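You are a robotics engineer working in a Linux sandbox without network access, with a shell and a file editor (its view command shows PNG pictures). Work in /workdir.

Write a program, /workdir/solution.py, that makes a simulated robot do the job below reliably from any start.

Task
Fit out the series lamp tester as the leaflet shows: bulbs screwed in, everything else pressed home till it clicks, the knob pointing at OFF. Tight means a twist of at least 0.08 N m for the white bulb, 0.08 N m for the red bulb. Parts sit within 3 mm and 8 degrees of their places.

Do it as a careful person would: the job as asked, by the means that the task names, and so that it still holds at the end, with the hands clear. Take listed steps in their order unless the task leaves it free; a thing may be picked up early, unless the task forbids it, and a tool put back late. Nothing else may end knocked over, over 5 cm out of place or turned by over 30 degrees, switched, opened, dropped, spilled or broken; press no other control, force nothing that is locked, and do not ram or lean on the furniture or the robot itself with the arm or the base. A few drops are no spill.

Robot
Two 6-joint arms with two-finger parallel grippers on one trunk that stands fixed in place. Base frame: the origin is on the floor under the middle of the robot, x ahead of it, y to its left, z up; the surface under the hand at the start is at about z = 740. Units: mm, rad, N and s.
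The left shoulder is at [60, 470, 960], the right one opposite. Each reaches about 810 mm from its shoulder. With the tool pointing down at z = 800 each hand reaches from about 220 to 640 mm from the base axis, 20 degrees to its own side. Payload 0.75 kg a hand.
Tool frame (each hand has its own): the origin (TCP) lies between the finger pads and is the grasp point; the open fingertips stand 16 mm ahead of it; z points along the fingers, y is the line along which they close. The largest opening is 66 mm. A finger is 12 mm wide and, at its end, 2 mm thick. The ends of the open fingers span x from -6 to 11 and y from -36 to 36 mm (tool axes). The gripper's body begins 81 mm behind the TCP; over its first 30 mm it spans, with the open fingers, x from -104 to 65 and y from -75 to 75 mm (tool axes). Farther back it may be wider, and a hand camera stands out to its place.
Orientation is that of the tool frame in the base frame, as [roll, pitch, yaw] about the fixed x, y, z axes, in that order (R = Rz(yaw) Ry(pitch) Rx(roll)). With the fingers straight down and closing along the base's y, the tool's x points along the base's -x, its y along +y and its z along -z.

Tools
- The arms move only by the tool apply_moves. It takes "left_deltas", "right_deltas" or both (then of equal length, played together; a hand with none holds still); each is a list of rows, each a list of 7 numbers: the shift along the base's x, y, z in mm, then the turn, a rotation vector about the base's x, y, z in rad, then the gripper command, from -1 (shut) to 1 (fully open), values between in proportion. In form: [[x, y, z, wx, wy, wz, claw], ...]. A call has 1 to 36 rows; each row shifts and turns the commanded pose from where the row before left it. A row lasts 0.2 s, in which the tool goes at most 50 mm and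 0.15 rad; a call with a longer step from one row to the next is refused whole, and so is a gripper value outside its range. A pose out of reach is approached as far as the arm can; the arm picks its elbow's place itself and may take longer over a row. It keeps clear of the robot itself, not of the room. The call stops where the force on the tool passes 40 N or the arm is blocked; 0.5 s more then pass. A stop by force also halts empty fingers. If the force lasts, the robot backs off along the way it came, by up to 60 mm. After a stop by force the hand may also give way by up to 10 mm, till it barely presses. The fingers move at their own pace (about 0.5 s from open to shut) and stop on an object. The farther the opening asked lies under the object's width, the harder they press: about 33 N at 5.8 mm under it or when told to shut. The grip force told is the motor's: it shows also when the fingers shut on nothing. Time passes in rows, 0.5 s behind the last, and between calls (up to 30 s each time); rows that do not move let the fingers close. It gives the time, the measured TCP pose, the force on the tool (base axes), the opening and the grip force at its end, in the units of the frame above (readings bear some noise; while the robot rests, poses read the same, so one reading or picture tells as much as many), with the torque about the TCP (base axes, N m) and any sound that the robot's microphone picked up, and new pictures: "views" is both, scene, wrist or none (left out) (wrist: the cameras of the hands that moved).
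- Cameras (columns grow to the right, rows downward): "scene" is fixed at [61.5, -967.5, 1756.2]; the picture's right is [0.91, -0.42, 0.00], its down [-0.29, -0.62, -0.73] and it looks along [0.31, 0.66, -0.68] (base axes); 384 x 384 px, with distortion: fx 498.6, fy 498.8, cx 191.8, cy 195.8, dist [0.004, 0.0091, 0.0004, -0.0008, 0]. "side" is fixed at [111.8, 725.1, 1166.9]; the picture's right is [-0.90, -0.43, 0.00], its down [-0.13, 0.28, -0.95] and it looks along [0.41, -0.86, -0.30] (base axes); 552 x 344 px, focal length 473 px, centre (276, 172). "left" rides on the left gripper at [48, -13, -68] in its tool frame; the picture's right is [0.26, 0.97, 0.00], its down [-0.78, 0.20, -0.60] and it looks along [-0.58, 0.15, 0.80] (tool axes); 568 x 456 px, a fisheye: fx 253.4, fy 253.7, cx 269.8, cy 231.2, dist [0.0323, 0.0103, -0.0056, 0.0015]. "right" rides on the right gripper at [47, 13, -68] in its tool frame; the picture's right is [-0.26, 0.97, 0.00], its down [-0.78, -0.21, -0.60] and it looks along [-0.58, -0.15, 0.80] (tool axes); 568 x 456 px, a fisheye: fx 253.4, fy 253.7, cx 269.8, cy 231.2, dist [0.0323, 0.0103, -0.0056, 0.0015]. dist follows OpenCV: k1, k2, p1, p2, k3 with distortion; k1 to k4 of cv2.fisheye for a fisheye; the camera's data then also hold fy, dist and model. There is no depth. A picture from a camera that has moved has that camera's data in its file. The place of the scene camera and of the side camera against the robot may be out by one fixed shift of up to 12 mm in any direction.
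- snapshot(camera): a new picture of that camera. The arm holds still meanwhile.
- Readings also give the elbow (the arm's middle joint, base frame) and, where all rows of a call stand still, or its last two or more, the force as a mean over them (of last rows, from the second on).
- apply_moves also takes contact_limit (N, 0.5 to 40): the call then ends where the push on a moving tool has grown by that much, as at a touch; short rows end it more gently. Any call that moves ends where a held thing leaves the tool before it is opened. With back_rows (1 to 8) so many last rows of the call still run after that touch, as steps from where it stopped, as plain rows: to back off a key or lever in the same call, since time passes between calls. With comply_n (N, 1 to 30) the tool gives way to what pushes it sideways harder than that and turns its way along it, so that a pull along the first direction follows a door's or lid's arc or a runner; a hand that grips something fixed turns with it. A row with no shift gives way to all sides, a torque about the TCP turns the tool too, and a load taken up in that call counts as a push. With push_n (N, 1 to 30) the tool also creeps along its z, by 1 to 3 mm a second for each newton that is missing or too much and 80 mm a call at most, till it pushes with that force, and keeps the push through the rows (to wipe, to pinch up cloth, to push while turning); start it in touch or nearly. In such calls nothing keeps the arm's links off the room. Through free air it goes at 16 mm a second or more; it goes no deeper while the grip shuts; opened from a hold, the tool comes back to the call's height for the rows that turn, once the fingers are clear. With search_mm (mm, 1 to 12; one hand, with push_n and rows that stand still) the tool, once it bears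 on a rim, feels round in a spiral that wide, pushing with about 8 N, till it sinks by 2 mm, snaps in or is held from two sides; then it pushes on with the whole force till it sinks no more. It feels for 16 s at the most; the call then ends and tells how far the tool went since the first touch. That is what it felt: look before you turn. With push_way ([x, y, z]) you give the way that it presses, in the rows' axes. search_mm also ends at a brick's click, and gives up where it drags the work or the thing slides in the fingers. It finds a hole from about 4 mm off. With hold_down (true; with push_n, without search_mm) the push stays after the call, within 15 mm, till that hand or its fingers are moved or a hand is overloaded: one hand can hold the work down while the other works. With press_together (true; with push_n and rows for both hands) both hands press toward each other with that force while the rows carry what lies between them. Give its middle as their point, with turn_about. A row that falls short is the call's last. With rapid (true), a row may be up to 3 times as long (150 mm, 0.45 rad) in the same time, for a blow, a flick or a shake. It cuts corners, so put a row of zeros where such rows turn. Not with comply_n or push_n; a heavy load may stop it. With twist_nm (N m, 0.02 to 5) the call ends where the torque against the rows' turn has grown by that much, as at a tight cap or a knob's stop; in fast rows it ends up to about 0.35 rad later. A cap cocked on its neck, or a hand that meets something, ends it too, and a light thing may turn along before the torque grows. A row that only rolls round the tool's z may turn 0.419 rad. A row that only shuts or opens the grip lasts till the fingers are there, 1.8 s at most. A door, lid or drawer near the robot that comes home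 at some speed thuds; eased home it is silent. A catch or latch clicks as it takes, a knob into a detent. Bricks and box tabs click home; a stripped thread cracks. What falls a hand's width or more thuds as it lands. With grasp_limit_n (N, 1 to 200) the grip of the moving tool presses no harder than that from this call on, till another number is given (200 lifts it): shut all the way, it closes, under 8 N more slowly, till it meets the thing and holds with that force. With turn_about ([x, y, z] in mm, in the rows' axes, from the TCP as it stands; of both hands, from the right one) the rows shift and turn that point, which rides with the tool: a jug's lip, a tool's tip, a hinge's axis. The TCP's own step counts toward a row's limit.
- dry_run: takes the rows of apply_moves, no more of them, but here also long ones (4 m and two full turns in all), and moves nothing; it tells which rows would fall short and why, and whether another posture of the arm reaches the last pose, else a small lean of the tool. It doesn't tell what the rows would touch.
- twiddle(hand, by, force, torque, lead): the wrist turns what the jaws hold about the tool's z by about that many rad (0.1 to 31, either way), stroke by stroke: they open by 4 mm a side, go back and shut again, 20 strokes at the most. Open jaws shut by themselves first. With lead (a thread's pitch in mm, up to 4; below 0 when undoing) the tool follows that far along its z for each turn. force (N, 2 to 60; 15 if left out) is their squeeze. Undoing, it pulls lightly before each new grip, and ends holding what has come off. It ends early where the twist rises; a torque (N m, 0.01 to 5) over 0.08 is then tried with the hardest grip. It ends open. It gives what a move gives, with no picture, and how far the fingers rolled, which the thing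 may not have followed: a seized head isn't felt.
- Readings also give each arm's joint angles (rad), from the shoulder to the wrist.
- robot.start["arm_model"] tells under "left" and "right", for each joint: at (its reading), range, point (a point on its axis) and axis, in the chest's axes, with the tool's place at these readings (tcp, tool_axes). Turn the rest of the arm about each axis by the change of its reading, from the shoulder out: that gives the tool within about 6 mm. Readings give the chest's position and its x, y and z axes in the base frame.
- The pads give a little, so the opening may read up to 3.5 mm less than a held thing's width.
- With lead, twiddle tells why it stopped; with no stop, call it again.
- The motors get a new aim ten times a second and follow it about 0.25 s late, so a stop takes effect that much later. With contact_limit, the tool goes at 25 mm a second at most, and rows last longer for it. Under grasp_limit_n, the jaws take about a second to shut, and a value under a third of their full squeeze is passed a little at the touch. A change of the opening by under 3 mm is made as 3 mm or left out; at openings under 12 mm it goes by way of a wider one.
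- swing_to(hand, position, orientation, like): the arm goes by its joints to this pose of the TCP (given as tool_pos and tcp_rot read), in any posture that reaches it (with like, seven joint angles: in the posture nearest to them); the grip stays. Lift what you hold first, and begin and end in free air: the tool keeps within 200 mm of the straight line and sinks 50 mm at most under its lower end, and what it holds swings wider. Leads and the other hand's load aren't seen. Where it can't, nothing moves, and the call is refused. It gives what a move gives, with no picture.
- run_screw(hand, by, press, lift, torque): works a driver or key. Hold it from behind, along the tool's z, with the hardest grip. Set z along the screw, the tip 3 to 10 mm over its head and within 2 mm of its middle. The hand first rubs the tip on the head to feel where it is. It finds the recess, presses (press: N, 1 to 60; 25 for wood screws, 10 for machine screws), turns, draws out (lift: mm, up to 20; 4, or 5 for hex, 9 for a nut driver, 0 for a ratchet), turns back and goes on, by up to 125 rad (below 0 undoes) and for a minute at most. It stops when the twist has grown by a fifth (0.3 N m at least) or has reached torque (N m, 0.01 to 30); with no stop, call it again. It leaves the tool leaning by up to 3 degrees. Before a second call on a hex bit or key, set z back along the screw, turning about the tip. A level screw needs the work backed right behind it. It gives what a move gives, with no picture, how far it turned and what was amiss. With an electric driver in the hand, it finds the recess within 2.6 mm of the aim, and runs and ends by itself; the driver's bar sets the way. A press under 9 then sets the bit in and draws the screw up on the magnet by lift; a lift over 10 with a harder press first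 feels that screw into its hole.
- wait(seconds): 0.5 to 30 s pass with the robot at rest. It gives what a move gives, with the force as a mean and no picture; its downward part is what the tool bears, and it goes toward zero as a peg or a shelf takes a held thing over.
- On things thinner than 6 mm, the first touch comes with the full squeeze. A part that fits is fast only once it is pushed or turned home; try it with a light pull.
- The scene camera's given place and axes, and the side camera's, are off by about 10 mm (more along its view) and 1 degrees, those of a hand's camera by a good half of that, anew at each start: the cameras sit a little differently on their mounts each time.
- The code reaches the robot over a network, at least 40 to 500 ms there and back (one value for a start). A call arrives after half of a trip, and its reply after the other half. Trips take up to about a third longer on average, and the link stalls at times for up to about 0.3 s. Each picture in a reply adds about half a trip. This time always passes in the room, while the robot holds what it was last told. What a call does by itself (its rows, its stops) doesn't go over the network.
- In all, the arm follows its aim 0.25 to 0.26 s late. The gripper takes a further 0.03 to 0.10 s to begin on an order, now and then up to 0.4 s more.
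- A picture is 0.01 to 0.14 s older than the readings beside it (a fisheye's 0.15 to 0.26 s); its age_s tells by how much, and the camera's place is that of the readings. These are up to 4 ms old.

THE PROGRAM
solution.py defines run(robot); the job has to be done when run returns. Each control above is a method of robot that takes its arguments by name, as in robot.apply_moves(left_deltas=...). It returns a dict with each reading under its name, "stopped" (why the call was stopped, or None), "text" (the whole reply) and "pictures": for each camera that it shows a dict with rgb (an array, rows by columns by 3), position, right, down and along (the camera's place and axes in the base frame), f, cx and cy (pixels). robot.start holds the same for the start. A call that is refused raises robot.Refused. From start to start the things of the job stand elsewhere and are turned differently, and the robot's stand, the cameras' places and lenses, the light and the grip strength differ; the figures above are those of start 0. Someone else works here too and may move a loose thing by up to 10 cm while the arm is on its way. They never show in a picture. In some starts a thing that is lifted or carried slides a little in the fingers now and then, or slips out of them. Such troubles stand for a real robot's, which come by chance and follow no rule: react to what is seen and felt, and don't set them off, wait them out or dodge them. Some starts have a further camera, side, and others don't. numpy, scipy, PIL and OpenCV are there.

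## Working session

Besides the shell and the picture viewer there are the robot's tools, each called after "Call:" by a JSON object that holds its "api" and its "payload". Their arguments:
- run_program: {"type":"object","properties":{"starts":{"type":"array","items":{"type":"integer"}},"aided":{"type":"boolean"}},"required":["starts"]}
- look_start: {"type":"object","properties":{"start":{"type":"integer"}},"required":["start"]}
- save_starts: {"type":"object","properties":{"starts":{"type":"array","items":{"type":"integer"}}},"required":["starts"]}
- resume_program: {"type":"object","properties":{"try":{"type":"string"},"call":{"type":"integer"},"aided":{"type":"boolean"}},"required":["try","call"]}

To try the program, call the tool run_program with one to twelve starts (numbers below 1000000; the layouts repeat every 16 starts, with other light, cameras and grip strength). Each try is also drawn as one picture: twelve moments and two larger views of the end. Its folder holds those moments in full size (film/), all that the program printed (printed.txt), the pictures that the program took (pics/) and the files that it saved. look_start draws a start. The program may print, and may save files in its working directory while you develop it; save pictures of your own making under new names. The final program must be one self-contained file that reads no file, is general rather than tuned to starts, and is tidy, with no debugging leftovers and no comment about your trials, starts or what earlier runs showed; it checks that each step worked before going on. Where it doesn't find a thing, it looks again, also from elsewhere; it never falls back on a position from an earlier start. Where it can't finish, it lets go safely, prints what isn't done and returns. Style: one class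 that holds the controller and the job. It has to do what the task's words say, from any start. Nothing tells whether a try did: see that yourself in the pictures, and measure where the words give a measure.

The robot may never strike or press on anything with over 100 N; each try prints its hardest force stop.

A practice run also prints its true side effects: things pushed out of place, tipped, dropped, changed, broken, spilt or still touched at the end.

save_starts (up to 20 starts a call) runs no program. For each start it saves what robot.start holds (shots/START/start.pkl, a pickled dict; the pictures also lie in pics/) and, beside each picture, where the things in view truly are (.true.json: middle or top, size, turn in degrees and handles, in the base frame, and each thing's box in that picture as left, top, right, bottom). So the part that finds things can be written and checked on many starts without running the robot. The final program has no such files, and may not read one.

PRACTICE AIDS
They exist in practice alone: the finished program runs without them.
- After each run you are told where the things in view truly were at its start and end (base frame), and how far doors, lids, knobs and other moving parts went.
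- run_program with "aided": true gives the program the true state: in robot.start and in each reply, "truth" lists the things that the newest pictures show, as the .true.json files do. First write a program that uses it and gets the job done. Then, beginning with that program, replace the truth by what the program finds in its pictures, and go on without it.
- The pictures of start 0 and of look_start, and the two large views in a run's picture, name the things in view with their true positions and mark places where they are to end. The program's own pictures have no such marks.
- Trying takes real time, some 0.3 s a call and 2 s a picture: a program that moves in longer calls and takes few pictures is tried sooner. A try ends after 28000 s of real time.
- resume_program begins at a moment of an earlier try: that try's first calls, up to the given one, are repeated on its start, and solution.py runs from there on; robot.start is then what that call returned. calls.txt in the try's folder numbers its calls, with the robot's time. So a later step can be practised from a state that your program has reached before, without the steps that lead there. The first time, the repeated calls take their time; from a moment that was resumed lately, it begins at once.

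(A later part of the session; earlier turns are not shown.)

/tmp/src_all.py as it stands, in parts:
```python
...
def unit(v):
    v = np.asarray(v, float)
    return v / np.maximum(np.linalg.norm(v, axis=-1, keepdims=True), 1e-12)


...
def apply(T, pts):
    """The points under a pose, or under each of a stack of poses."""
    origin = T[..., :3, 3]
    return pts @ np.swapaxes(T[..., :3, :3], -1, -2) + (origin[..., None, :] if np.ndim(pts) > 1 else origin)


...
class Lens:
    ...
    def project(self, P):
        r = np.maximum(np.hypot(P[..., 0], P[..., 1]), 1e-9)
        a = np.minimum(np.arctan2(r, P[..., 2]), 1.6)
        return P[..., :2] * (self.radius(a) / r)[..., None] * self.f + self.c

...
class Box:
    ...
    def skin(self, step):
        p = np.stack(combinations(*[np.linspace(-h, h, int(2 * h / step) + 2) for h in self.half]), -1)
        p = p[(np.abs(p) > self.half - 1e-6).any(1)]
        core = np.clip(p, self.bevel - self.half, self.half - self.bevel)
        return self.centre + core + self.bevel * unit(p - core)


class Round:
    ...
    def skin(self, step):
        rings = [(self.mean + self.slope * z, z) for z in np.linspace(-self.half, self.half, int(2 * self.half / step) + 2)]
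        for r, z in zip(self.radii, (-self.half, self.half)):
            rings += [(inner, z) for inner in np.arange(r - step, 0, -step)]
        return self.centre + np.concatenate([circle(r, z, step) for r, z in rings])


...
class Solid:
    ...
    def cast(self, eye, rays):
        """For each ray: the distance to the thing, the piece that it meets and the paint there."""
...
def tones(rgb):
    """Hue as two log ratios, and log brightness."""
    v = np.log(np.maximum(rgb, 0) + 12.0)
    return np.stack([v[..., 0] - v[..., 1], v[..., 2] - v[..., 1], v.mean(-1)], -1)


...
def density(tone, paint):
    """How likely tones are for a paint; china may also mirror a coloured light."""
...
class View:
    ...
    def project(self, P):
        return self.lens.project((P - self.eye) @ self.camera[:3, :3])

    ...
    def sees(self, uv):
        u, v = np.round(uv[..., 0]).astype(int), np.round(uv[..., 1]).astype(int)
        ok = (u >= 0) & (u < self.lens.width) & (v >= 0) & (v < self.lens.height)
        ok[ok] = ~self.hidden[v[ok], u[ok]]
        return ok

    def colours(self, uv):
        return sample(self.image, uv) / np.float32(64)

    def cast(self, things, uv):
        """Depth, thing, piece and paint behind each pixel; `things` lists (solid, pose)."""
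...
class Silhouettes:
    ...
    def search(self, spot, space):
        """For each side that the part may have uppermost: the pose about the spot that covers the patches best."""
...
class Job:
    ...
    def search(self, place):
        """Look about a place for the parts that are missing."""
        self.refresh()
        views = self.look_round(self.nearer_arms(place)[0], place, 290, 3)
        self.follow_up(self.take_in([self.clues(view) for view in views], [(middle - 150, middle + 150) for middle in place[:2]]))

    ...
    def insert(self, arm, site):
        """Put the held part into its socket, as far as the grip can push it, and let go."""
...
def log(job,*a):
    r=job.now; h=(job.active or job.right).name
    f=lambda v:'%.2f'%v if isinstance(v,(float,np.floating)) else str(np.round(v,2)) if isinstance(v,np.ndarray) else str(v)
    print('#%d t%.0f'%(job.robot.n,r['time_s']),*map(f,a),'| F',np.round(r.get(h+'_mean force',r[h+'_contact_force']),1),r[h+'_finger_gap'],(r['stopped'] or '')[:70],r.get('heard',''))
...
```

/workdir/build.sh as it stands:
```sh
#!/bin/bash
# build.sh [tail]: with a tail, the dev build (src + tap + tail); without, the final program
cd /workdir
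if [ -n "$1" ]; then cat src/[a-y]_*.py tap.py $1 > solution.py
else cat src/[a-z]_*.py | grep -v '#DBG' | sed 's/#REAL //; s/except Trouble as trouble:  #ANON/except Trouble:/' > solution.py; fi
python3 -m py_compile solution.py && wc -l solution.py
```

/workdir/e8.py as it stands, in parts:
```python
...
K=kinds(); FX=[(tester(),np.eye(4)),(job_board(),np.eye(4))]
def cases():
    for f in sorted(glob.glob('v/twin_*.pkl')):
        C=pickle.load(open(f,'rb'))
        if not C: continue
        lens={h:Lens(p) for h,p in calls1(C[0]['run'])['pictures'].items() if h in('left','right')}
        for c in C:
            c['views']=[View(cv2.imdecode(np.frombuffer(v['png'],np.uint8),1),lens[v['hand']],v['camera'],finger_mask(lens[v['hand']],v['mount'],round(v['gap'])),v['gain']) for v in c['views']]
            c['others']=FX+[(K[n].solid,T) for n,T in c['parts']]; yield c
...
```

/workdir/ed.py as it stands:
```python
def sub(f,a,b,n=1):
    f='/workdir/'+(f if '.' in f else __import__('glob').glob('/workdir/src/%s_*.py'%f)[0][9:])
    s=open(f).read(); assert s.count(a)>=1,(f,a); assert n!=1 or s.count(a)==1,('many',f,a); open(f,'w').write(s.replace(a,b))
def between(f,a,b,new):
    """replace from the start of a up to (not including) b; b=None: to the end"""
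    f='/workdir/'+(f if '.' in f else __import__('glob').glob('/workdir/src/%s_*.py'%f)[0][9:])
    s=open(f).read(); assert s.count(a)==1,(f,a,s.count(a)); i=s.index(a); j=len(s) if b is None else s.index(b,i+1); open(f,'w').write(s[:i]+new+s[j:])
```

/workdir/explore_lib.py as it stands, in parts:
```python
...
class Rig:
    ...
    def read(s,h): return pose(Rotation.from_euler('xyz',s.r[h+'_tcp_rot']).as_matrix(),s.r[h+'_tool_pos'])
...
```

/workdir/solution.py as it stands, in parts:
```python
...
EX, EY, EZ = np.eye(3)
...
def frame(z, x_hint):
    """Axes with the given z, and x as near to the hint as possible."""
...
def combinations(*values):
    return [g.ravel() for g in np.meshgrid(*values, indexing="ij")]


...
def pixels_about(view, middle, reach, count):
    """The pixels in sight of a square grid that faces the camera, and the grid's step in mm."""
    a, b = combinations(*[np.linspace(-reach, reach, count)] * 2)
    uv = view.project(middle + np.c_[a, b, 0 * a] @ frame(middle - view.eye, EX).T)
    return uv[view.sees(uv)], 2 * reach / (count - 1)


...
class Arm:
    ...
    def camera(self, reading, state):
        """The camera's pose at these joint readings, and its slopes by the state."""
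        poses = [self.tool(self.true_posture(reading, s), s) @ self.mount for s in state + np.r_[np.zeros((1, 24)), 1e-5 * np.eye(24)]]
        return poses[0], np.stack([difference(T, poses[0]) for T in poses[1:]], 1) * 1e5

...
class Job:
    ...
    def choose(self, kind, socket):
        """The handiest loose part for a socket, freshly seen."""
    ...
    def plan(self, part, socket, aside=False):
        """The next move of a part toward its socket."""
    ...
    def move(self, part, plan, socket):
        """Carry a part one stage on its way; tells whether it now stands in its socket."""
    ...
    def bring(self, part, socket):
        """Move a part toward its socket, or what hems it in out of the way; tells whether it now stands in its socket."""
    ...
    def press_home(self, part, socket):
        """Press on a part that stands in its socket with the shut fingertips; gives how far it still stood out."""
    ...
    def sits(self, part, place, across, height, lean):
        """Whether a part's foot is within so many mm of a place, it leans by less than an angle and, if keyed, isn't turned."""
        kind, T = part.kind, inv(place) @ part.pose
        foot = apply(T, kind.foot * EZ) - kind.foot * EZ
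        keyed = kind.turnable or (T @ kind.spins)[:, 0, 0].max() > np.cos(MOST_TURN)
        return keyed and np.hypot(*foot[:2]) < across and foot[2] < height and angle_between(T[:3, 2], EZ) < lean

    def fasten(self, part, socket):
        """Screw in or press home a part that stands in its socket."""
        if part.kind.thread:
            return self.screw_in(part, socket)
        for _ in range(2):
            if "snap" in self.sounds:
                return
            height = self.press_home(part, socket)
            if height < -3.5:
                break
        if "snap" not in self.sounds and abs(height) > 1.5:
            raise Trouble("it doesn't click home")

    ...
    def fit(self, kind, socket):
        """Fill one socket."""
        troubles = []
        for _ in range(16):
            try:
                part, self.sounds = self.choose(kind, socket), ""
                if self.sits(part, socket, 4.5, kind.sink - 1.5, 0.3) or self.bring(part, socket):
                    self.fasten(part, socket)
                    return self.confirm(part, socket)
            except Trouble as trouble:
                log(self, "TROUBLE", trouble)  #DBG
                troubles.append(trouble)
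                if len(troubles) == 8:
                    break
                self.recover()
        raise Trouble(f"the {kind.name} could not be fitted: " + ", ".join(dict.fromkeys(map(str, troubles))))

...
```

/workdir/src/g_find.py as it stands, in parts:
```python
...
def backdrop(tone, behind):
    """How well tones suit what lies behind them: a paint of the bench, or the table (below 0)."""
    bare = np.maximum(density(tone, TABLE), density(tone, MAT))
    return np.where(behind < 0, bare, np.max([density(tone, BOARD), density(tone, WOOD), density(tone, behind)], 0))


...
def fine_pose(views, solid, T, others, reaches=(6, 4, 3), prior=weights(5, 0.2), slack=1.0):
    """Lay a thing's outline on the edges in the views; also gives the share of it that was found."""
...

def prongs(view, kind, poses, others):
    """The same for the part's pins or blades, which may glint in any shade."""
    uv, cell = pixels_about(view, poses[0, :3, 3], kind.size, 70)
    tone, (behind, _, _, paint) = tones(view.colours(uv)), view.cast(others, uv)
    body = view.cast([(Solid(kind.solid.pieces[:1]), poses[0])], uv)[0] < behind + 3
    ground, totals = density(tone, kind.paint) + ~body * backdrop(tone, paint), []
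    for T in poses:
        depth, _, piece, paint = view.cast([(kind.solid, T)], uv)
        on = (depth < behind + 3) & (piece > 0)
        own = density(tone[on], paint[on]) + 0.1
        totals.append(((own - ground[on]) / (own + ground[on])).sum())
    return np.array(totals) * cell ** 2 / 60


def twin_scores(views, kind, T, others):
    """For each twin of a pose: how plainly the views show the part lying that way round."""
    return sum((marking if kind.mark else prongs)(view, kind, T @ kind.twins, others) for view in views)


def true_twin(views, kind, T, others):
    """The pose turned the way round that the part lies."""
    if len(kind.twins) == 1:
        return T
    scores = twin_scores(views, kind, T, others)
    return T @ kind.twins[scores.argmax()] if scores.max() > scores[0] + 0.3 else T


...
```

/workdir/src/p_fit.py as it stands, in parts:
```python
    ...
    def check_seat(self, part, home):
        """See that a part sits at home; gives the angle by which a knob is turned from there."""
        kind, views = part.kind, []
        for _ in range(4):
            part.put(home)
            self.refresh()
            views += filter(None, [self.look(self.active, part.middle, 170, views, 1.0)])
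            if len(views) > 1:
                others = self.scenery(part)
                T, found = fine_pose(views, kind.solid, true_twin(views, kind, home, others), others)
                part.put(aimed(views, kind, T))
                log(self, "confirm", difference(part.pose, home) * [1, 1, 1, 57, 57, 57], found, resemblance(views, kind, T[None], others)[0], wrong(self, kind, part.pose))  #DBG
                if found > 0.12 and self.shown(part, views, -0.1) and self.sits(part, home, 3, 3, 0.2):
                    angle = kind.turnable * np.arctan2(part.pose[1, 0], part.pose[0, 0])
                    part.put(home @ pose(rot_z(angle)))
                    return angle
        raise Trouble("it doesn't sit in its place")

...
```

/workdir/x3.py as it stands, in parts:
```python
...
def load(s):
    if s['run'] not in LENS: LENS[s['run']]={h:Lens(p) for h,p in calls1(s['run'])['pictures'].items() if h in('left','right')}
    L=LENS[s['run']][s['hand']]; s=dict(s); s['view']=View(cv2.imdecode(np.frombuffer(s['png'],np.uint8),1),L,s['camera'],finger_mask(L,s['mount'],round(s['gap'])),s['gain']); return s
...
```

```bash
cd /workdir; cat > /tmp/e.py <<'E'
import sys; sys.path.insert(0,'/workdir')
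from ed import *
s=open('/workdir/src/g_find.py').read()
a=s.index('def prongs('); b=s.index('def twin_scores(')
s=s[:a]+'''def prongs(view, kind, poses, others):
    """The same for the part's pins or blades: by their paint and, except on the lettered plate, by standing out to both sides."""
    prong, axes = kind.solid.pieces[1], poses[:, :3, :3]
    heights = np.linspace(kind.foot + 1.5, prong.centre[2] + 3, 5)
    P = apply(poses, np.array([[*piece.centre[:2], z] for piece in kind.solid.pieces[1:] for z in heights]))
    across = unit(np.cross(axes[:, None, :, 2], P - view.eye))
    half = (across @ axes @ (prong.skin(4.0) - prong.centre).T).max(-1, keepdims=True)
    steps = np.concatenate([half + 2.3, -half - 2.3, half * np.linspace(-0.8, 0.8, 5)], -1)
    uv, middles = view.project(P[..., None, :] + steps[..., None] * across[..., None, :]), view.project(P)
    _, thing, piece, _ = np.stack([view.cast([(kind.solid, T)] + others, line) for T, line in zip(poses, middles)], 1)
    behind = view.cast(others, middles.reshape(-1, 2))[3].reshape(thing.shape)
    beside, on = np.split(tones(view.colours(uv)), [2], -2)
    contrast = np.linalg.norm((on[..., None, :] - beside[..., None, :, :]) * [1.5, 1.5, 1], axis=-1).min(-1).max(-1)
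    own, ground = density(on, prong.paint) + 0.1, density(on, kind.paint) + backdrop(on, behind[..., None])
    plainness = (behind != CREAM) * np.clip((contrast - 0.27) / 0.16, -1, 1) + 0.3 * (half * (own - ground) / (own + ground)).mean(-1)
    return (plainness * (view.sees(uv).all(-1) & (thing == 0) & (piece > 0))).mean(1)


'''+s[b:]
open('/workdir/src/g_find.py','w').write(s)
sub('p','''                T, found = fine_pose(views, kind.solid, true_twin(views, kind, home, others), others)''','''                T, found = fine_pose(views, kind.solid, true_twin(views, kind, home, others) if kind.mark else home, others)''')
E
python3 /tmp/e.py; cat > e12.py <<'E'
from e8 import *
M=[]
for c in cases():
    k=K[c['kind']]; S=twin_scores(c['views'],k,c['T'],c['others']); M.append((c['kind'],c['what'],S[0]-S[1:].max()))
for kind in('link','fuse'): print(kind,np.percentile([m for k,w,m in M if k==kind and w=='loose'],[0,2,5,25,50]).round(2))
E
time python3 e12.py; grep -n "pixels_about" src/*.py; grep -n "sounds" src/*.py
```

```text
link [0.79 1.08 2.01 3.76 4.34]
fuse [0.   0.31 0.49 2.45 3.6 ]
src/g_find.py:176:def pixels_about(view, middle, reach, count):
src/g_find.py:187:        uv, _ = pixels_about(view, poses[0, :3, 3], kind.size, 50)
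src/m_job.py:30:        self.parts, self.active, self.sounds, self.surveys = [], None, "", 0
src/m_job.py:61:            self.sounds += str(self.now.get("heard", ""))
src/p_fit.py:40:        kind, self.sounds = arm.load.kind, ""
src/p_fit.py:50:        if "snap" not in self.sounds and (np.hypot(*off[:2]) > 5 or off[2] < -2.8):
src/p_fit.py:58:            if "snap" in self.sounds:
src/p_fit.py:64:            if not stopped and wanted > 20 and "snap" not in self.sounds:
src/p_fit.py:179:            if "snap" in self.sounds:
src/p_fit.py:184:        if "snap" not in self.sounds and abs(height) > 1.5:
src/p_fit.py:248:                part, self.sounds = self.choose(kind, socket), ""
real	0m8.375s
user	0m8.361s
sys	0m0.171s
```

```bash
cd /workdir; cat > e13.py <<'E'
import glob,re,numpy as np,collections
D=collections.defaultdict(list)
for f in sorted(glob.glob('runs/0[23]*/log.txt')):
    if int(f[5:8])<24: continue
    L=open(f).read().split('\n')
    for i,l in enumerate(L):
        if l.startswith('=='): kind=l.split()[1]
        m=re.search(r'eased \[([^\]]*)\]',l)
        if m and kind not in('red','white') and not any('snap' in k for k in L[i-3:i+1]):
            v=np.array(m.group(1).split(),float); res='?'
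            for k in L[i+1:]:
                if 'snap' in k: res='ok'; break
                if 'TROUBLE' in k or 'confirm' in k: res='bad'; break
            D[kind if kind in('lens','knob','link','fuse') else 'cap',res].append((np.hypot(*v[:2]),v[2]))
for k,v in sorted(D.items()):
    v=np.array(v)
    print(k,len(v),*(('across',np.percentile(v[:,0],[50,90,97,100]).round(1),'z',np.percentile(v[:,1],[0,3,10,50,90]).round(1)) if k[1]=='ok' else (v.round(1).tolist(),)))
E
python3 e13.py
```

```text
('cap', 'bad') 5 [[8.4, -3.2], [1.9, 4.0], [0.2, 0.9], [0.5, -0.6], [0.7, -0.1]]
('cap', 'ok') 96 across [1.1 2.  3.  3.6] z [2.3 2.9 3.5 4.4 5.6]
('fuse', 'bad') 3 [[3.5, 4.1], [1.5, 2.2], [1.8, 0.1]]
('fuse', 'ok') 71 across [1.4 2.2 2.3 4.1] z [0.3 1.5 3.4 4.6 6.1]
('knob', 'bad') 1 [[2.4, 4.7]]
('knob', 'ok') 24 across [1.1 1.8 2.5 2.8] z [-0.1  0.2  0.7  1.4  3.9]
('lens', 'ok') 16 across [1.6 2.  2.1 2.1] z [0.6 0.8 1.2 1.6 2.3]
('link', 'bad') 5 [[4.3, -0.2], [5.8, -4.0], [3.4, 0.8], [2.6, -0.4], [3.7, -0.3]]
('link', 'ok') 86 across [1.1 2.2 2.6 2.9] z [0.1 0.7 1.  1.9 3.2]
```

```bash
cd /workdir; sed -i "s/if m and kind not in('red','white') and/if m and/; s/if 'snap' in k: res='ok'; break/if 'snap' in k or 'bulb at' in k: res='ok'; break/; s/else 'cap',res/else 'bulb' if kind in('red','white') else 'cap',res/" e13.py; cat >> e13.py <<'E'
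print([(k,np.sort(np.array(v)@[1,-1])[-4:].round(1).tolist()) for k,v in sorted(D.items()) if k[1]=='ok'])
E
python3 e13.py | grep -E "bulb"
```

```text
('bulb', 'ok') 70 across [0.9 1.7 2.4 3. ] z [-1.8 -1.4 -0.5  0.3  1. ]
[(('bulb', 'ok'), [2.4, 2.4, 2.6, 2.7]), (('cap', 'ok'), [-1.6, -1.5, -1.0, -0.0]), (('fuse', 'ok'), [0.1, 0.6, 1.6, 1.9]), (('knob', 'ok'), [0.4, 1.0, 1.2, 1.8]), (('lens', 'ok'), [0.3, 0.3, 1.1, 1.2]), (('link', 'ok'), [0.9, 0.9, 1.3, 1.4])]
```

```bash
cd /workdir; cat > /tmp/e.py <<'E'
import sys; sys.path.insert(0,'/workdir')
from ed import *
sub('m','self.parts, self.active, self.sounds, self.surveys = [], None, "", 0','self.parts, self.active, self.clicked, self.surveys = [], None, False, 0')
sub('m','self.sounds += str(self.now.get("heard", ""))','self.clicked |= "snap" in str(self.now.get("heard", ""))')
sub('p','kind, self.sounds = arm.load.kind, ""','kind, self.clicked = arm.load.kind, False')
sub('p','''        if "snap" not in self.sounds and (np.hypot(*off[:2]) > 5 or off[2] < -2.8):''','''        if not self.clicked and np.hypot(*off[:2]) - min(off[2], 2.5) > (4.0 if kind.thread else 2.4):''')
sub('p','''            if "snap" in self.sounds:
                break
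            felt''','''            if self.clicked:
                break
            felt''')
sub('p','wanted > 20 and "snap" not in self.sounds:','wanted > 20 and not self.clicked:')
sub('p','''        for _ in range(2):
            if "snap" in self.sounds:
                return
            height = self.press_home(part, socket)
            if height < -3.5:
                break
        if "snap" not in self.sounds and abs(height) > 1.5:
''','''        for _ in range(2):
            if self.clicked or self.press_home(part, socket) < -3.5:
                break
        if not self.clicked:
''')
sub('p','"""Screw in or press home a part that stands in its socket."""','"""Screw in a part that stands in its socket, or press it till it clicks."""')
sub('p','''        """Fill one socket."""
        troubles = []
''','''        """Fill one socket. A part that was pressed in vain is taken out again, to be looked at afresh."""
        troubles, pressed, self.clicked = [], False, False
''')
sub('p','''                part, self.sounds = self.choose(kind, socket), ""
                if self.sits(part, socket, 4.5, kind.sink - 1.5, 0.3) or self.bring(part, socket):
                    self.fasten(part, socket)
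''','''                part = self.choose(kind, socket)
                standing = self.sits(part, socket, 4.5, kind.sink - 1.5, 0.3)
                if standing and pressed and not self.clicked:
                    self.move(part, self.plan(part, socket, aside=True), None)
                elif standing or self.bring(part, socket):
                    pressed = not kind.thread
                    self.fasten(part, socket)
''')
sub('g','''def pixels_about(view, middle, reach, count):
    """The pixels in sight of a square grid that faces the camera, and the grid's step in mm."""
    a, b = combinations(*[np.linspace(-reach, reach, count)] * 2)
    uv = view.project(middle + np.c_[a, b, 0 * a] @ frame(middle - view.eye, EX).T)
    return uv[view.sees(uv)], 2 * reach / (count - 1)
''','''def pixels_about(view, middle, reach):
    """The pixels in sight of a square grid that faces the camera."""
    a, b = combinations(*[np.linspace(-reach, reach, 50)] * 2)
    uv = view.project(middle + np.c_[a, b, 0 * a] @ frame(middle - view.eye, EX).T)
    return uv[view.sees(uv)]
''')
sub('g','uv, _ = pixels_about(view, poses[0, :3, 3], kind.size, 50)','uv = pixels_about(view, poses[0, :3, 3], kind.size)')
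E
python3 /tmp/e.py; ./build.sh; python3 lint.py | head -3; grep -n "sounds" solution.py; cat runs/033_start56/printed.txt | cut -c1-200 | head
```

```text
2384 solution.py
unused def run
undefined set()
longest [(140, 2305), (140, 1881), (140, 959), (140, 490), (139, 2205), (139, 784), (139, 513), (138, 1198)] 0
DONE MB 283 cpu 89 t 1710.3
```

```bash
cd /workdir && ls && cat build.sh && wc -l src/* && cp -r src src_bak12
```

```text
__pycache__
b1.py
b2.py
b3.py
build.sh
c1.py
c2.py
c3.py
c4.py
c5.py
c6.py
c7.py
c8.py
c9.py
d1.py
dev.py
e1.py
e10.py
e11.py
e12.py
e13.py
e2.py
e3.py
e4.py
e5.py
e6.py
e7.py
e8.py
e9.py
ed.py
exp10.py
exp11.py
exp12.py
exp13.py
exp14.py
exp15.py
exp2.py
exp3.py
exp4.py
exp5.py
exp6.py
exp7.py
exp8.py
exp9.py
explore_lib.py
fitbench.py
fitfinger.py
fitpaints.py
fitparts.py
full.py
lg.sh
lint.py
mon.py
pics
rp.py
runs
sfm.py
shots
solution.py
src
src_bak10
src_bak11
src_bak5
src_bak6
src_bak7
src_bak8
src_bak9
start0
surv.py
surv2.py
survey.py
t1.py
t10.py
t11.py
t12.py
t13.py
t14.py
t15.py
t16.py
t17.py
t18.py
t19.py
t2.py
t20.py
t21.py
t22.py
t23.py
t24.py
t25.py
t26.py
t27.py
t28.py
t29.py
t3.py
t30.py
t31.py
t32.py
t33.py
t34.py
t35.py
t4.py
t5.py
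t6.py
t7.py
t8.py
t9.py
tap.py
u1.py
u2.py
u3.py
u4.py
u5.py
u6.py
u7.py
u8.py
u9.py
v
w1.py
w2.py
w3.py
x1.py
x2.py
x3.py
x4.py
x5.py
x6.py
y1.py
y2.py
y3.py
y4.py
y5.py
z1.py
z2.py
z3.py
z4.py
z5.py
z6.py
z7.py
z8.py
z9.py
#!/bin/bash
# build.sh [tail]: with a tail, the dev build (src + tap + tail); without, the final program
cd /workdir
if [ -n "$1" ]; then cat src/[a-y]_*.py tap.py $1 > solution.py
else cat src/[a-z]_*.py | grep -v '#DBG' | sed 's/#REAL //; s/except Trouble as trouble:  #ANON/except Trouble:/' > solution.py; fi
python3 -m py_compile solution.py && wc -l solution.py
   157 src/a_kin.py
    33 src/b_cam.py
   196 src/c_shapes.py
   149 src/d_world.py
    71 src/e_hand.py
   245 src/f_vision.py
   349 src/g_find.py
    96 src/h_space.py
    87 src/i_arm.py
   110 src/j_plan.py
   253 src/m_job.py
   168 src/n_know.py
   195 src/o_take.py
   298 src/p_fit.py
     4 src/z_run.py
  2411 total
```

```bash
cd /workdir && cat src/p_fit.py
```

```text
    # ------------------------------------------------------------ fitting

    def wiggle(self, arm, tool, point, reach, force=1, turns=8):
        """Lead a point that bears on something round a spiral, mostly by the wrist."""
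        q, nimble = arm.posture(tool), np.array([0.1, 0, 0, 1, 1, 0])[:, None]
        slopes = (apply(arm.tool(q + 1e-4 * np.eye(6)), point) - apply(tool, point))[:, :2] * 1e4
        sideways = unit(slopes[0])
        t = np.linspace(0, 1, int(4.25 * turns) + 1)[1:, None]
        spiral = 1.6 * np.sin(2 * turns * np.pi * t) * sideways + np.cos(2 * turns * np.pi * t) * sideways[::-1] * [1, -1]
        spiral *= reach * (0.4 + 0.6 * t) * (t < 0.95)
        swing = spiral @ np.linalg.solve(slopes.T @ (nimble * slopes) + 30 * np.eye(2), (nimble * slopes).T)
        return self.bear(arm, [tool] * len(t), point, [force] * len(t), swing, still=2)

    def feel_in(self, arm, site):
        """Feel the held part into the mouth of its socket; tells whether it went in, and not down beside it."""
        kind = arm.load.kind
        self.slide(arm, self.carrying(arm, site, kind.sink + 6), still=3)
        self.check_load(arm, self.sight_tester(arm))
        foot = apply(arm.hold, kind.foot * EZ)
        self.settle(arm, self.carrying(arm, site, kind.sink + 4), foot, (1.5, 3), 2)
        self.brace(arm)
        way_in = [self.carrying(arm, site, kind.sink - depth) for depth in (-1, 1, 3)]
        self.bear(arm, way_in, foot, [0.1, 0.1, 1], still=2)
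        log(self, "touch", self.offset(arm, site))  #DBG
        for reach in (4, 5, 6, None):
            off = self.offset(arm, site)
            sunk = off[2] < kind.sink - 2.5
            if sunk and np.hypot(*off[:2]) < 3.5:
                return True
            if sunk or not reach:
                break
            self.wiggle(arm, way_in[-1], foot, reach)
            log(self, "wiggled", self.offset(arm, site))  #DBG
        self.ease(arm, foot)
        return False

    def insert(self, arm, site):
        """Put the held part into its socket, as far as the grip can push it, and let go."""
        kind, self.clicked = arm.load.kind, False
        self.travel(arm, arm.posture(self.carrying(arm, site, kind.sink + 25)))
        self.check_load(arm, self.sight_tester(arm))
        if not any(self.feel_in(arm, site) for _ in range(2)):
            self.allow_for_sliding()
            raise Trouble("it didn't find its socket")
        tool = shifted(self.carrying(arm, site, 0), self.offset(arm, site) * [1, 1, 0])
        self.push(arm, tool, apply(arm.hold, kind.foot * EZ), (7,) if kind.thread else (7, 11, 15))
        off = self.offset(arm, site)
        log(self, "eased", off)  #DBG
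        if not self.clicked and np.hypot(*off[:2]) - min(off[2], 2.5) > (4.0 if kind.thread else 2.4):
            raise Trouble("it went past its socket")
        self.let_go(arm)

    def push(self, arm, tool, point, forces):
        """Press straight down, harder and harder, until it clicks; gives the height at which the point ended."""
        force = 0
        for wanted in forces:
            if self.clicked:
                break
            felt = self.now[arm.name + "_contact_force"][2] if force else 4
            last, force = force, min(force + max(wanted - felt, 1), wanted + 4)
            stopped = self.bear(arm, [tool] * 2, point, [(last + force) / 2, force], still=3)
            log(self, "push", wanted, force, *self.miss(arm, tool, point))  #DBG
            if not stopped and wanted > 20 and not self.clicked:
                stopped = self.wiggle(arm, tool, point, 0.3 * wanted - 3.5, force, 2)
                log(self, "rocked", *self.miss(arm, tool, point))  #DBG
            off = self.miss(arm, tool, point)[0]
            if stopped or np.hypot(*off[:2]) > 8 or off[2] < -3.5:
                break
        height = self.miss(arm, tool, point)[0][2]
        self.ease(arm, point)
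        return height

    def press_home(self, part, socket):
        """Press on a part that stands in its socket with the shut fingertips; gives how far it still stood out."""
        kind, R = part.kind, pointing(*combinations(around(24), np.radians([0, 10, 20, 30, 38, 46, 54]), around(8)))
        ends = np.concatenate([finger_corners(0, side)[0] for side in (-1, 1)])
        low = np.exp(-2 * (R[:, 2] @ (ends - TIP).T))
        tips = low @ ends / low.sum(1, keepdims=True)
        tools = pose(R, apply(socket, kind.top * EZ) - np.einsum("nij,nj->ni", R, tips))
        self.refresh(part)
        costs = np.array([hardship(arm, tools, 0, 0, self.space, self.heaps, 2) + 0.2 * (arm is not self.active) for arm in self.arms])
        a, k = np.unravel_index((costs + 0.6 * R[:, 2, 2]).argmin(), costs.shape)
        if not np.isfinite(costs[a, k]):
            raise Trouble("it can't be pressed")
        arm, tool, tip = self.arms[a], tools[k], tips[k]
        proud = np.clip(part.middle[2] - socket[2, 3], 3, kind.sink)
        log(self, "press with", arm.name, R[k, :, 2], costs[a, k], proud)  #DBG
        self.refresh()
        arm.opening = 0.0
        self.travel(arm, arm.posture(shifted(tool, (proud + 19) * EZ)))
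        view = self.sight_tester(arm)
        T, _ = fine_pose([view], kind.solid, shifted(socket, proud * EZ), self.scenery(part), (8, 5, 3), weights(1.5, 0.06))
        lean = np.clip(T[:3, 2] * (kind.top - kind.foot), -4, 4) * [1, 1, 0]
        self.slide(arm, shifted(tool, (proud + 7) * EZ), still=2)
        self.settle(arm, shifted(tool, (proud + 7) * EZ), tip, (1.2, 3), 3)
        self.brace(arm)
        self.bear(arm, [shifted(tool, height * EZ) for height in np.linspace(proud + 4, 1, 3)], tip, [0.1, 0.1, 1], still=1)
        log(self, "tip on", *self.miss(arm, tool, tip), "lean", lean)  #DBG
        height = self.push(arm, shifted(tool, -lean), tip, (10, 14, 18, 22, 26, 30, 33))
        self.back_off(arm)
        return height

    def stroke_for(self, part):
        """The arm, and the poses of its tool along the longest handy clockwise stroke round a bulb."""
        lean, roll, azimuth = combinations(np.radians(np.arange(0, 75, 6)), (0, np.pi), -around(60))
        R = pointing(azimuth, lean, roll)
        tools, best = pose(R, part.middle - R @ PADS), (-np.inf,)
        self.refresh(part)
        for arm in self.arms:
            costs = np.maximum(*(hardship(arm, shifted(tools, z * EZ), 45, 14, self.space, self.heaps, 2) for z in (0, -part.kind.thread)))
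            costs, q = costs.reshape(-1, 60), arm.posture(tools).reshape(-1, 60, 6)
            costs[np.abs(q - np.roll(q, -1, 1)).max(-1) > 0.4] = np.inf
            for n in range(4, 32):
                runs = (np.arange(60)[:, None] + np.arange(n)) % 60
                worth = np.log(n) - 2.5 * costs[:, runs].max(-1)
                row, first = np.unravel_index(worth.argmax(), worth.shape)
                best = max(best, (worth.max(), arm, tools[60 * row + runs[first]]), key=lambda entry: entry[0])
        if not np.isfinite(best[0]):
            raise Trouble("it can't be turned")
        self.refresh()
        return best[1:]

    def stroke(self, arm, tools, force, **options):
        """Hold the globe lightly, turn it, let go and swing back; tells whether the twist stopped the hand."""
        self.settle(arm, tools[0], PADS, (1.5, 2), 2)
        self.squeeze(arm, force)
        if not 38 < self.gap(arm) < 48:
            self.open_to(arm, 59)
            raise Trouble("the fingers did not close on it")
        stopped = self.follow(arm, arm.posture(tools[1:]), still=1, **options)
        log(self, "turned", *self.miss(arm, tools[-1], PADS))  #DBG
        self.open_to(arm, 59)
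        self.allow_for_sliding()
        done = np.linalg.norm(tools[:, :3, :3] - self.tool(arm)[:3, :3], axis=(1, 2)).argmin()
        self.follow(arm, arm.posture(tools[done::-1]), still=3)
        return bool(stopped)

    def screw_in(self, part, socket):
        """Turn a bulb that stands in its holder until it is down and the twist has risen."""
        kind, heights = part.kind, []
        part.put(shifted(socket, min(part.middle[2] - socket[2, 3], 0) * EZ))
        arm, tools = self.stroke_for(part)
        tools, per_turn = shifted(tools, -part.middle), 60 / (len(tools) - 1)
        log(self, "strokes", arm.name, len(tools), tools[0, :3, 2])  #DBG
        arm.opening = 59.0
        self.travel(arm, arm.posture(shifted(tools[0], part.middle + 40 * EZ)))
        self.sight_tester(arm)
        self.slide(arm, shifted(tools[0], part.middle), still=3)
        stopped = False
        for count in range(int(5 * per_turn) + 3):
            view = self.sight_tester(arm)
            T, found = fine_pose([view], kind.solid, part.pose, self.scenery(part), prior=weights(np.array([1, 1, 3]), 0.02))
            part.put(shifted(socket, (T[2, 3] - socket[2, 3]) * EZ))
            heights.append(T[2, 3] - socket[2, 3] + kind.thread)
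            log(self, "bulb at", T[:3, 3] - socket[:3, 3], found, view.found, wrong(self, kind, T))  #DBG
            still = count >= per_turn and heights[-1 - int(per_turn)] - heights[-1] < 0.8
            if found < 0.12 or still and heights[-1] > 2.5:
                raise Trouble("it doesn't go down its thread")
            if heights[-1] < 2.5 and (stopped or still):
                self.stroke(arm, shifted(tools[:7], part.middle), 12)
                self.back_off(arm)
                return
            stopped = self.stroke(arm, shifted(tools, part.middle - (heights[-1] > 4) * EZ), 10, twist_nm=0.18)
        raise Trouble("it doesn't get tight")

    def sits(self, part, place, across, height, lean):
        """Whether a part's foot is within so many mm of a place, it leans by less than an angle and, if keyed, isn't turned."""
        kind, T = part.kind, inv(place) @ part.pose
        foot = apply(T, kind.foot * EZ) - kind.foot * EZ
        keyed = kind.turnable or (T @ kind.spins)[:, 0, 0].max() > np.cos(MOST_TURN)
        return keyed and np.hypot(*foot[:2]) < across and foot[2] < height and angle_between(T[:3, 2], EZ) < lean

    def fasten(self, part, socket):
        """Screw in a part that stands in its socket, or press it till it clicks."""
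        if part.kind.thread:
            return self.screw_in(part, socket)
        for _ in range(2):
            if self.clicked or self.press_home(part, socket) < -3.5:
                break
        if not self.clicked:
            raise Trouble("it doesn't click home")

    def check_seat(self, part, home):
        """See that a part sits at home; gives the angle by which a knob is turned from there."""
        kind, views = part.kind, []
        for _ in range(4):
            part.put(home)
            self.refresh()
            views += filter(None, [self.look(self.active, part.middle, 170, views, 1.0)])
            if len(views) > 1:
                others = self.scenery(part)
                T, found = fine_pose(views, kind.solid, true_twin(views, kind, home, others) if kind.mark else home, others)
                part.put(aimed(views, kind, T))
                log(self, "confirm", difference(part.pose, home) * [1, 1, 1, 57, 57, 57], found, resemblance(views, kind, T[None], others)[0], wrong(self, kind, part.pose))  #DBG
                if found > 0.12 and self.shown(part, views, -0.1) and self.sits(part, home, 3, 3, 0.2):
                    angle = kind.turnable * np.arctan2(part.pose[1, 0], part.pose[0, 0])
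                    part.put(home @ pose(rot_z(angle)))
                    return angle
        raise Trouble("it doesn't sit in its place")

    def turn(self, part, angle):
        """Turn the knob on its shaft."""
        target = part.pose @ pose(rot_z(angle))
        plan = self.plan(part, target)
        if not any(site is target for site in plan.sites):
            raise Trouble("it can't be turned")
        self.grasp(part, plan)
        with suppress(Trouble):
            self.slide(plan.arm, self.carrying(plan.arm, target, 0), still=3)
        if plan.arm.load:
            self.let_go(plan.arm)

    def confirm(self, part, socket):
        """Count a part as fitted once it is seen in its place. The knob, which lags behind the fingers, is turned till it points at OFF."""
        for limit in np.linspace(0.07, 0.12, 10):
            angle = self.check_seat(part, shifted(socket, -part.kind.thread * EZ))
            if abs(angle) < limit:
                part.socket = socket
                return
            self.turn(part, np.clip(-1.4 * angle, -0.8, 0.8))
        raise Trouble("it doesn't point at OFF")

    # ------------------------------------------------------------ the job

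    def recover(self):
        """After a trouble: get the hand clear and empty."""
        arm = self.active
        for put_down in (self.put_aside, self.put_aside, self.lower, self.let_go) if arm else ():
            try:
                if self.clearance(self.tool(arm)[None], self.outline(arm))[0] < 15 and put_down != self.let_go:
                    self.back_off(arm)
                if arm.load:
                    put_down(arm)
                return
            except Trouble as trouble:  #ANON
                log(self, "while recovering:", trouble)  #DBG
                continue

    def fit(self, kind, socket):
        """Fill one socket. A part that was pressed in vain is taken out again, to be looked at afresh."""
        troubles, pressed, self.clicked = [], False, False
        for _ in range(16):
            try:
                part = self.choose(kind, socket)
                standing = self.sits(part, socket, 4.5, kind.sink - 1.5, 0.3)
                if standing and pressed and not self.clicked:
                    self.move(part, self.plan(part, socket, aside=True), None)
                elif standing or self.bring(part, socket):
                    pressed = not kind.thread
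                    self.fasten(part, socket)
                    return self.confirm(part, socket)
            except Trouble as trouble:
                log(self, "TROUBLE", trouble)  #DBG
                troubles.append(trouble)
                if len(troubles) == 8:
                    break
                self.recover()
        raise Trouble(f"the {kind.name} could not be fitted: " + ", ".join(dict.fromkeys(map(str, troubles))))

    def look_over(self):
        """Tell whether all that was fitted is still there; what isn't counts as loose again."""
        self.refresh()
        views = self.look_round(self.active, (0, 0, PLATE), 290, 3)
        gone = [part for part in self.parts if not self.shown(part, views, -0.25)]
        log(self, "looked over", np.array([resemblance(views, p.kind, p.pose[None], self.scenery(p))[0] for p in self.parts]))  #DBG
        for part in gone:
            part.socket = None
        return not gone

    def fit_out(self):
        """Fit the parts in the leaflet's order."""
        if not self.surveys:  #DBG
            self.get_ready()  #DBG
            self.survey()  #DBG
        #REAL self.get_ready()
        #REAL self.survey()
        for _ in range(3):
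            for kind in self.kinds.values():
                for socket in self.open_sockets(kind):
                    checkpoint(self)  #DBG
                    print("==", kind.name, socket[:2, 3], MB())  #DBG
                    self.fit(kind, socket)
            if self.look_over():
                return

    def work(self):
        """Do the job, leave the hands empty and clear, and tell what isn't done."""
        try:
            self.fit_out()
        except Trouble as trouble:
            print(f"Stopped: {trouble}.")
        finally:
            self.recover()
            with suppress(Trouble):
                self.park(self.active or self.left)
            undone = [kind.name for kind in self.kinds.values() for _ in self.open_sockets(kind)]
            print("Not done: " + ", ".join(undone) if undone else "The tester is fitted out.")
```

```bash
cd /workdir && cat exp15.py full.py tap.py lg.sh
```

```text
def run(robot):
    with open('log.txt','w',buffering=1) as f:
        out,sys.stdout=sys.stdout,f
        job=restore(robot,'030_start50',244); job.robot.n=280
        for arm in job.arms: arm.aim=read_pose(job.now,arm.name)
        job.right.opening=0.0
        guarded(job); sys.stdout=out
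    print(*[l[:110] for l in open('log.txt') if any(w in l for w in ('TROUBLE','Not done','Error','DONE','INCOMPL'))][-6:],sep='')
def run(robot):
    with open('log.txt','w',buffering=1) as f:
        out,sys.stdout=sys.stdout,f
        job=Job(Tap(robot)); guarded(job); sys.stdout=out
    print(*[l[:110] for l in open('log.txt') if any(w in l for w in ('TROUBLE','Not done','Error','DONE','INCOMPL'))][-6:],sep='')


import pickle, traceback, zlib, time
class Tap:
    """dev only: records every call"""
    def __init__(s,robot):
        s.r=robot; s.start=robot.start; s.Refused=robot.Refused; s.f=open('calls.pkl','wb'); s.n=0; s.all=[]; s.truth=robot.start.get('truth'); s.put('start',{},robot.start)
    def put(s,name,kw,out):
        out=dict(out)
        for t in out.get('truth') or []:
            if 'centre' in t and not any(u['name']==t['name'] and np.linalg.norm(np.subtract(u['centre'],t['centre']))<5 for u in s.all): s.all.append(t)
        if out.get('truth'): s.truth=out['truth']
        if out.get('pictures'): out['pictures']={c:{**p,'rgb':cv2.imencode('.png',p['rgb'])[1].tobytes()} for c,p in out['pictures'].items()}
        pickle.dump((name,kw,out),s.f); s.f.flush()
    def note(s,*a): pickle.dump(('note',a,None),s.f)
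    def __getattr__(s,name):
        def call(**kw):
            out=getattr(s.r,name)(**kw); s.n+=1; s.put(name,kw,out); return out
        return call
np.set_printoptions(suppress=True,linewidth=200,precision=2)
import resource, gzip
class _P(pickle.Pickler):
    def persistent_id(s,o):
        if isinstance(o,type) and globals().get(o.__name__) is o: return o.__name__
        if type(o).__name__ in('Tap','Replay'): return 'ROBOT'
class _U(pickle.Unpickler):
    def persistent_load(s,n): return None if n=='ROBOT' else globals()[n]
def checkpoint(job):
    now=job.now; job.now=None
    with gzip.open('state_%d.pkl'%job.robot.n,'wb',1) as f: _P(f).dump(job)
    job.now=now; print('checkpoint',job.robot.n)
def restore(robot,run,n):
    with gzip.open('/workdir/runs/%s/state_%d.pkl'%(run,n),'rb') as f: job=_U(f).load()
    job.robot=Tap(robot); job.robot.n=n; job.now=robot.start; return job
def MB(): return 'MB %d cpu %.0f'%(resource.getrusage(0).ru_maxrss//1024,time.process_time())
def show(job,arm,tag,site=None):
    r=job.now; h=arm.name; s=''
    if site is not None:
        T=job.tool(arm)@arm.hold; f=np.array([0,0,arm.load.kind.foot]); s='foot %s rot %s'%((apply(T,f)-apply(site,f)).round(1),np.degrees(difference(T,site)[3:]).round(1))
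    print(tag,'#%d t%.0f'%(job.robot.n,r['time_s']),s,'F',np.round(r.get(h+'_mean force',r[h+'_contact_force']),1),'gap',job.gap(arm),(r['stopped'] or '')[:60],r.get('heard',''))
def log(job,*a):
    r=job.now; h=(job.active or job.right).name
    f=lambda v:'%.2f'%v if isinstance(v,(float,np.floating)) else str(np.round(v,2)) if isinstance(v,np.ndarray) else str(v)
    print('#%d t%.0f'%(job.robot.n,r['time_s']),*map(f,a),'| F',np.round(r.get(h+'_mean force',r[h+'_contact_force']),1),r[h+'_finger_gap'],(r['stopped'] or '')[:70],r.get('heard',''))
TRUE={'lens':'orange neon lens','knob':'regulator knob','link':'black shorting link','fuse':'china fuse carrier'}
def wrong(job,kind,T):
    """estimated pose against the truth of the newest picture"""
    r=job.robot
    if T is None or not getattr(r,'truth',None): return ''
    for t in r.truth:
        if t['name']=='series lamp tester': r.tester=t
    if not isinstance(r.__dict__.get('tester'),dict): return ''
    B=pose(rot_z(np.radians(r.tester['yaw']+90)),[*r.tester['centre'][:2],740.]); W=B@T
    name=TRUE.get(kind.name,kind.name.replace(' cap',' test cap')); mid=apply(W,(kind.top+kind.foot)/2*EZ)
    c=[t for t in r.truth if t['name']==name]
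    if not c: return '(unseen)'
    t=min(c,key=lambda t:np.linalg.norm(t['centre']-mid)); s=''
    if kind.name=='knob': s=' yaw %.0f/%.0f'%(np.degrees(np.arctan2(T[1,0],T[0,0])),(t['yaw']-r.tester['yaw']+180)%360-180)
    return '(err %s tilt %.0f/%d%s)'%((mid-t['centre']).round(0),np.degrees(angle_between(W[:3,2],EZ)),t['tilt'],s)
def finish(job):
    r=job.robot; print('DONE' if all(not job.open_sockets(k) for k in job.kinds.values()) else 'INCOMPLETE',MB(),'t',job.now['time_s'])
def guarded(job):
    try: job.work()
    except Exception: traceback.print_exc(file=sys.stdout)
    finish(job)
import sys
#!/bin/bash
# lg.sh run from to [exclude]: log lines between call numbers
awk -v a=$2 -v b=$3 '/^#/{n=substr($1,2)+0} n>=a&&n<=b' runs/$1/log.txt | grep -vE "${4:-^checkpoint}" | sed -E 's/np.float64//g; s/ +/ /g; s/\[ /[/g; s/ \]/]/g; s/capacitor/cap/g; s/ t[0-9]+ / /; s/stopped in row.*/STOP/' | cut -c1-${5:-170}
```

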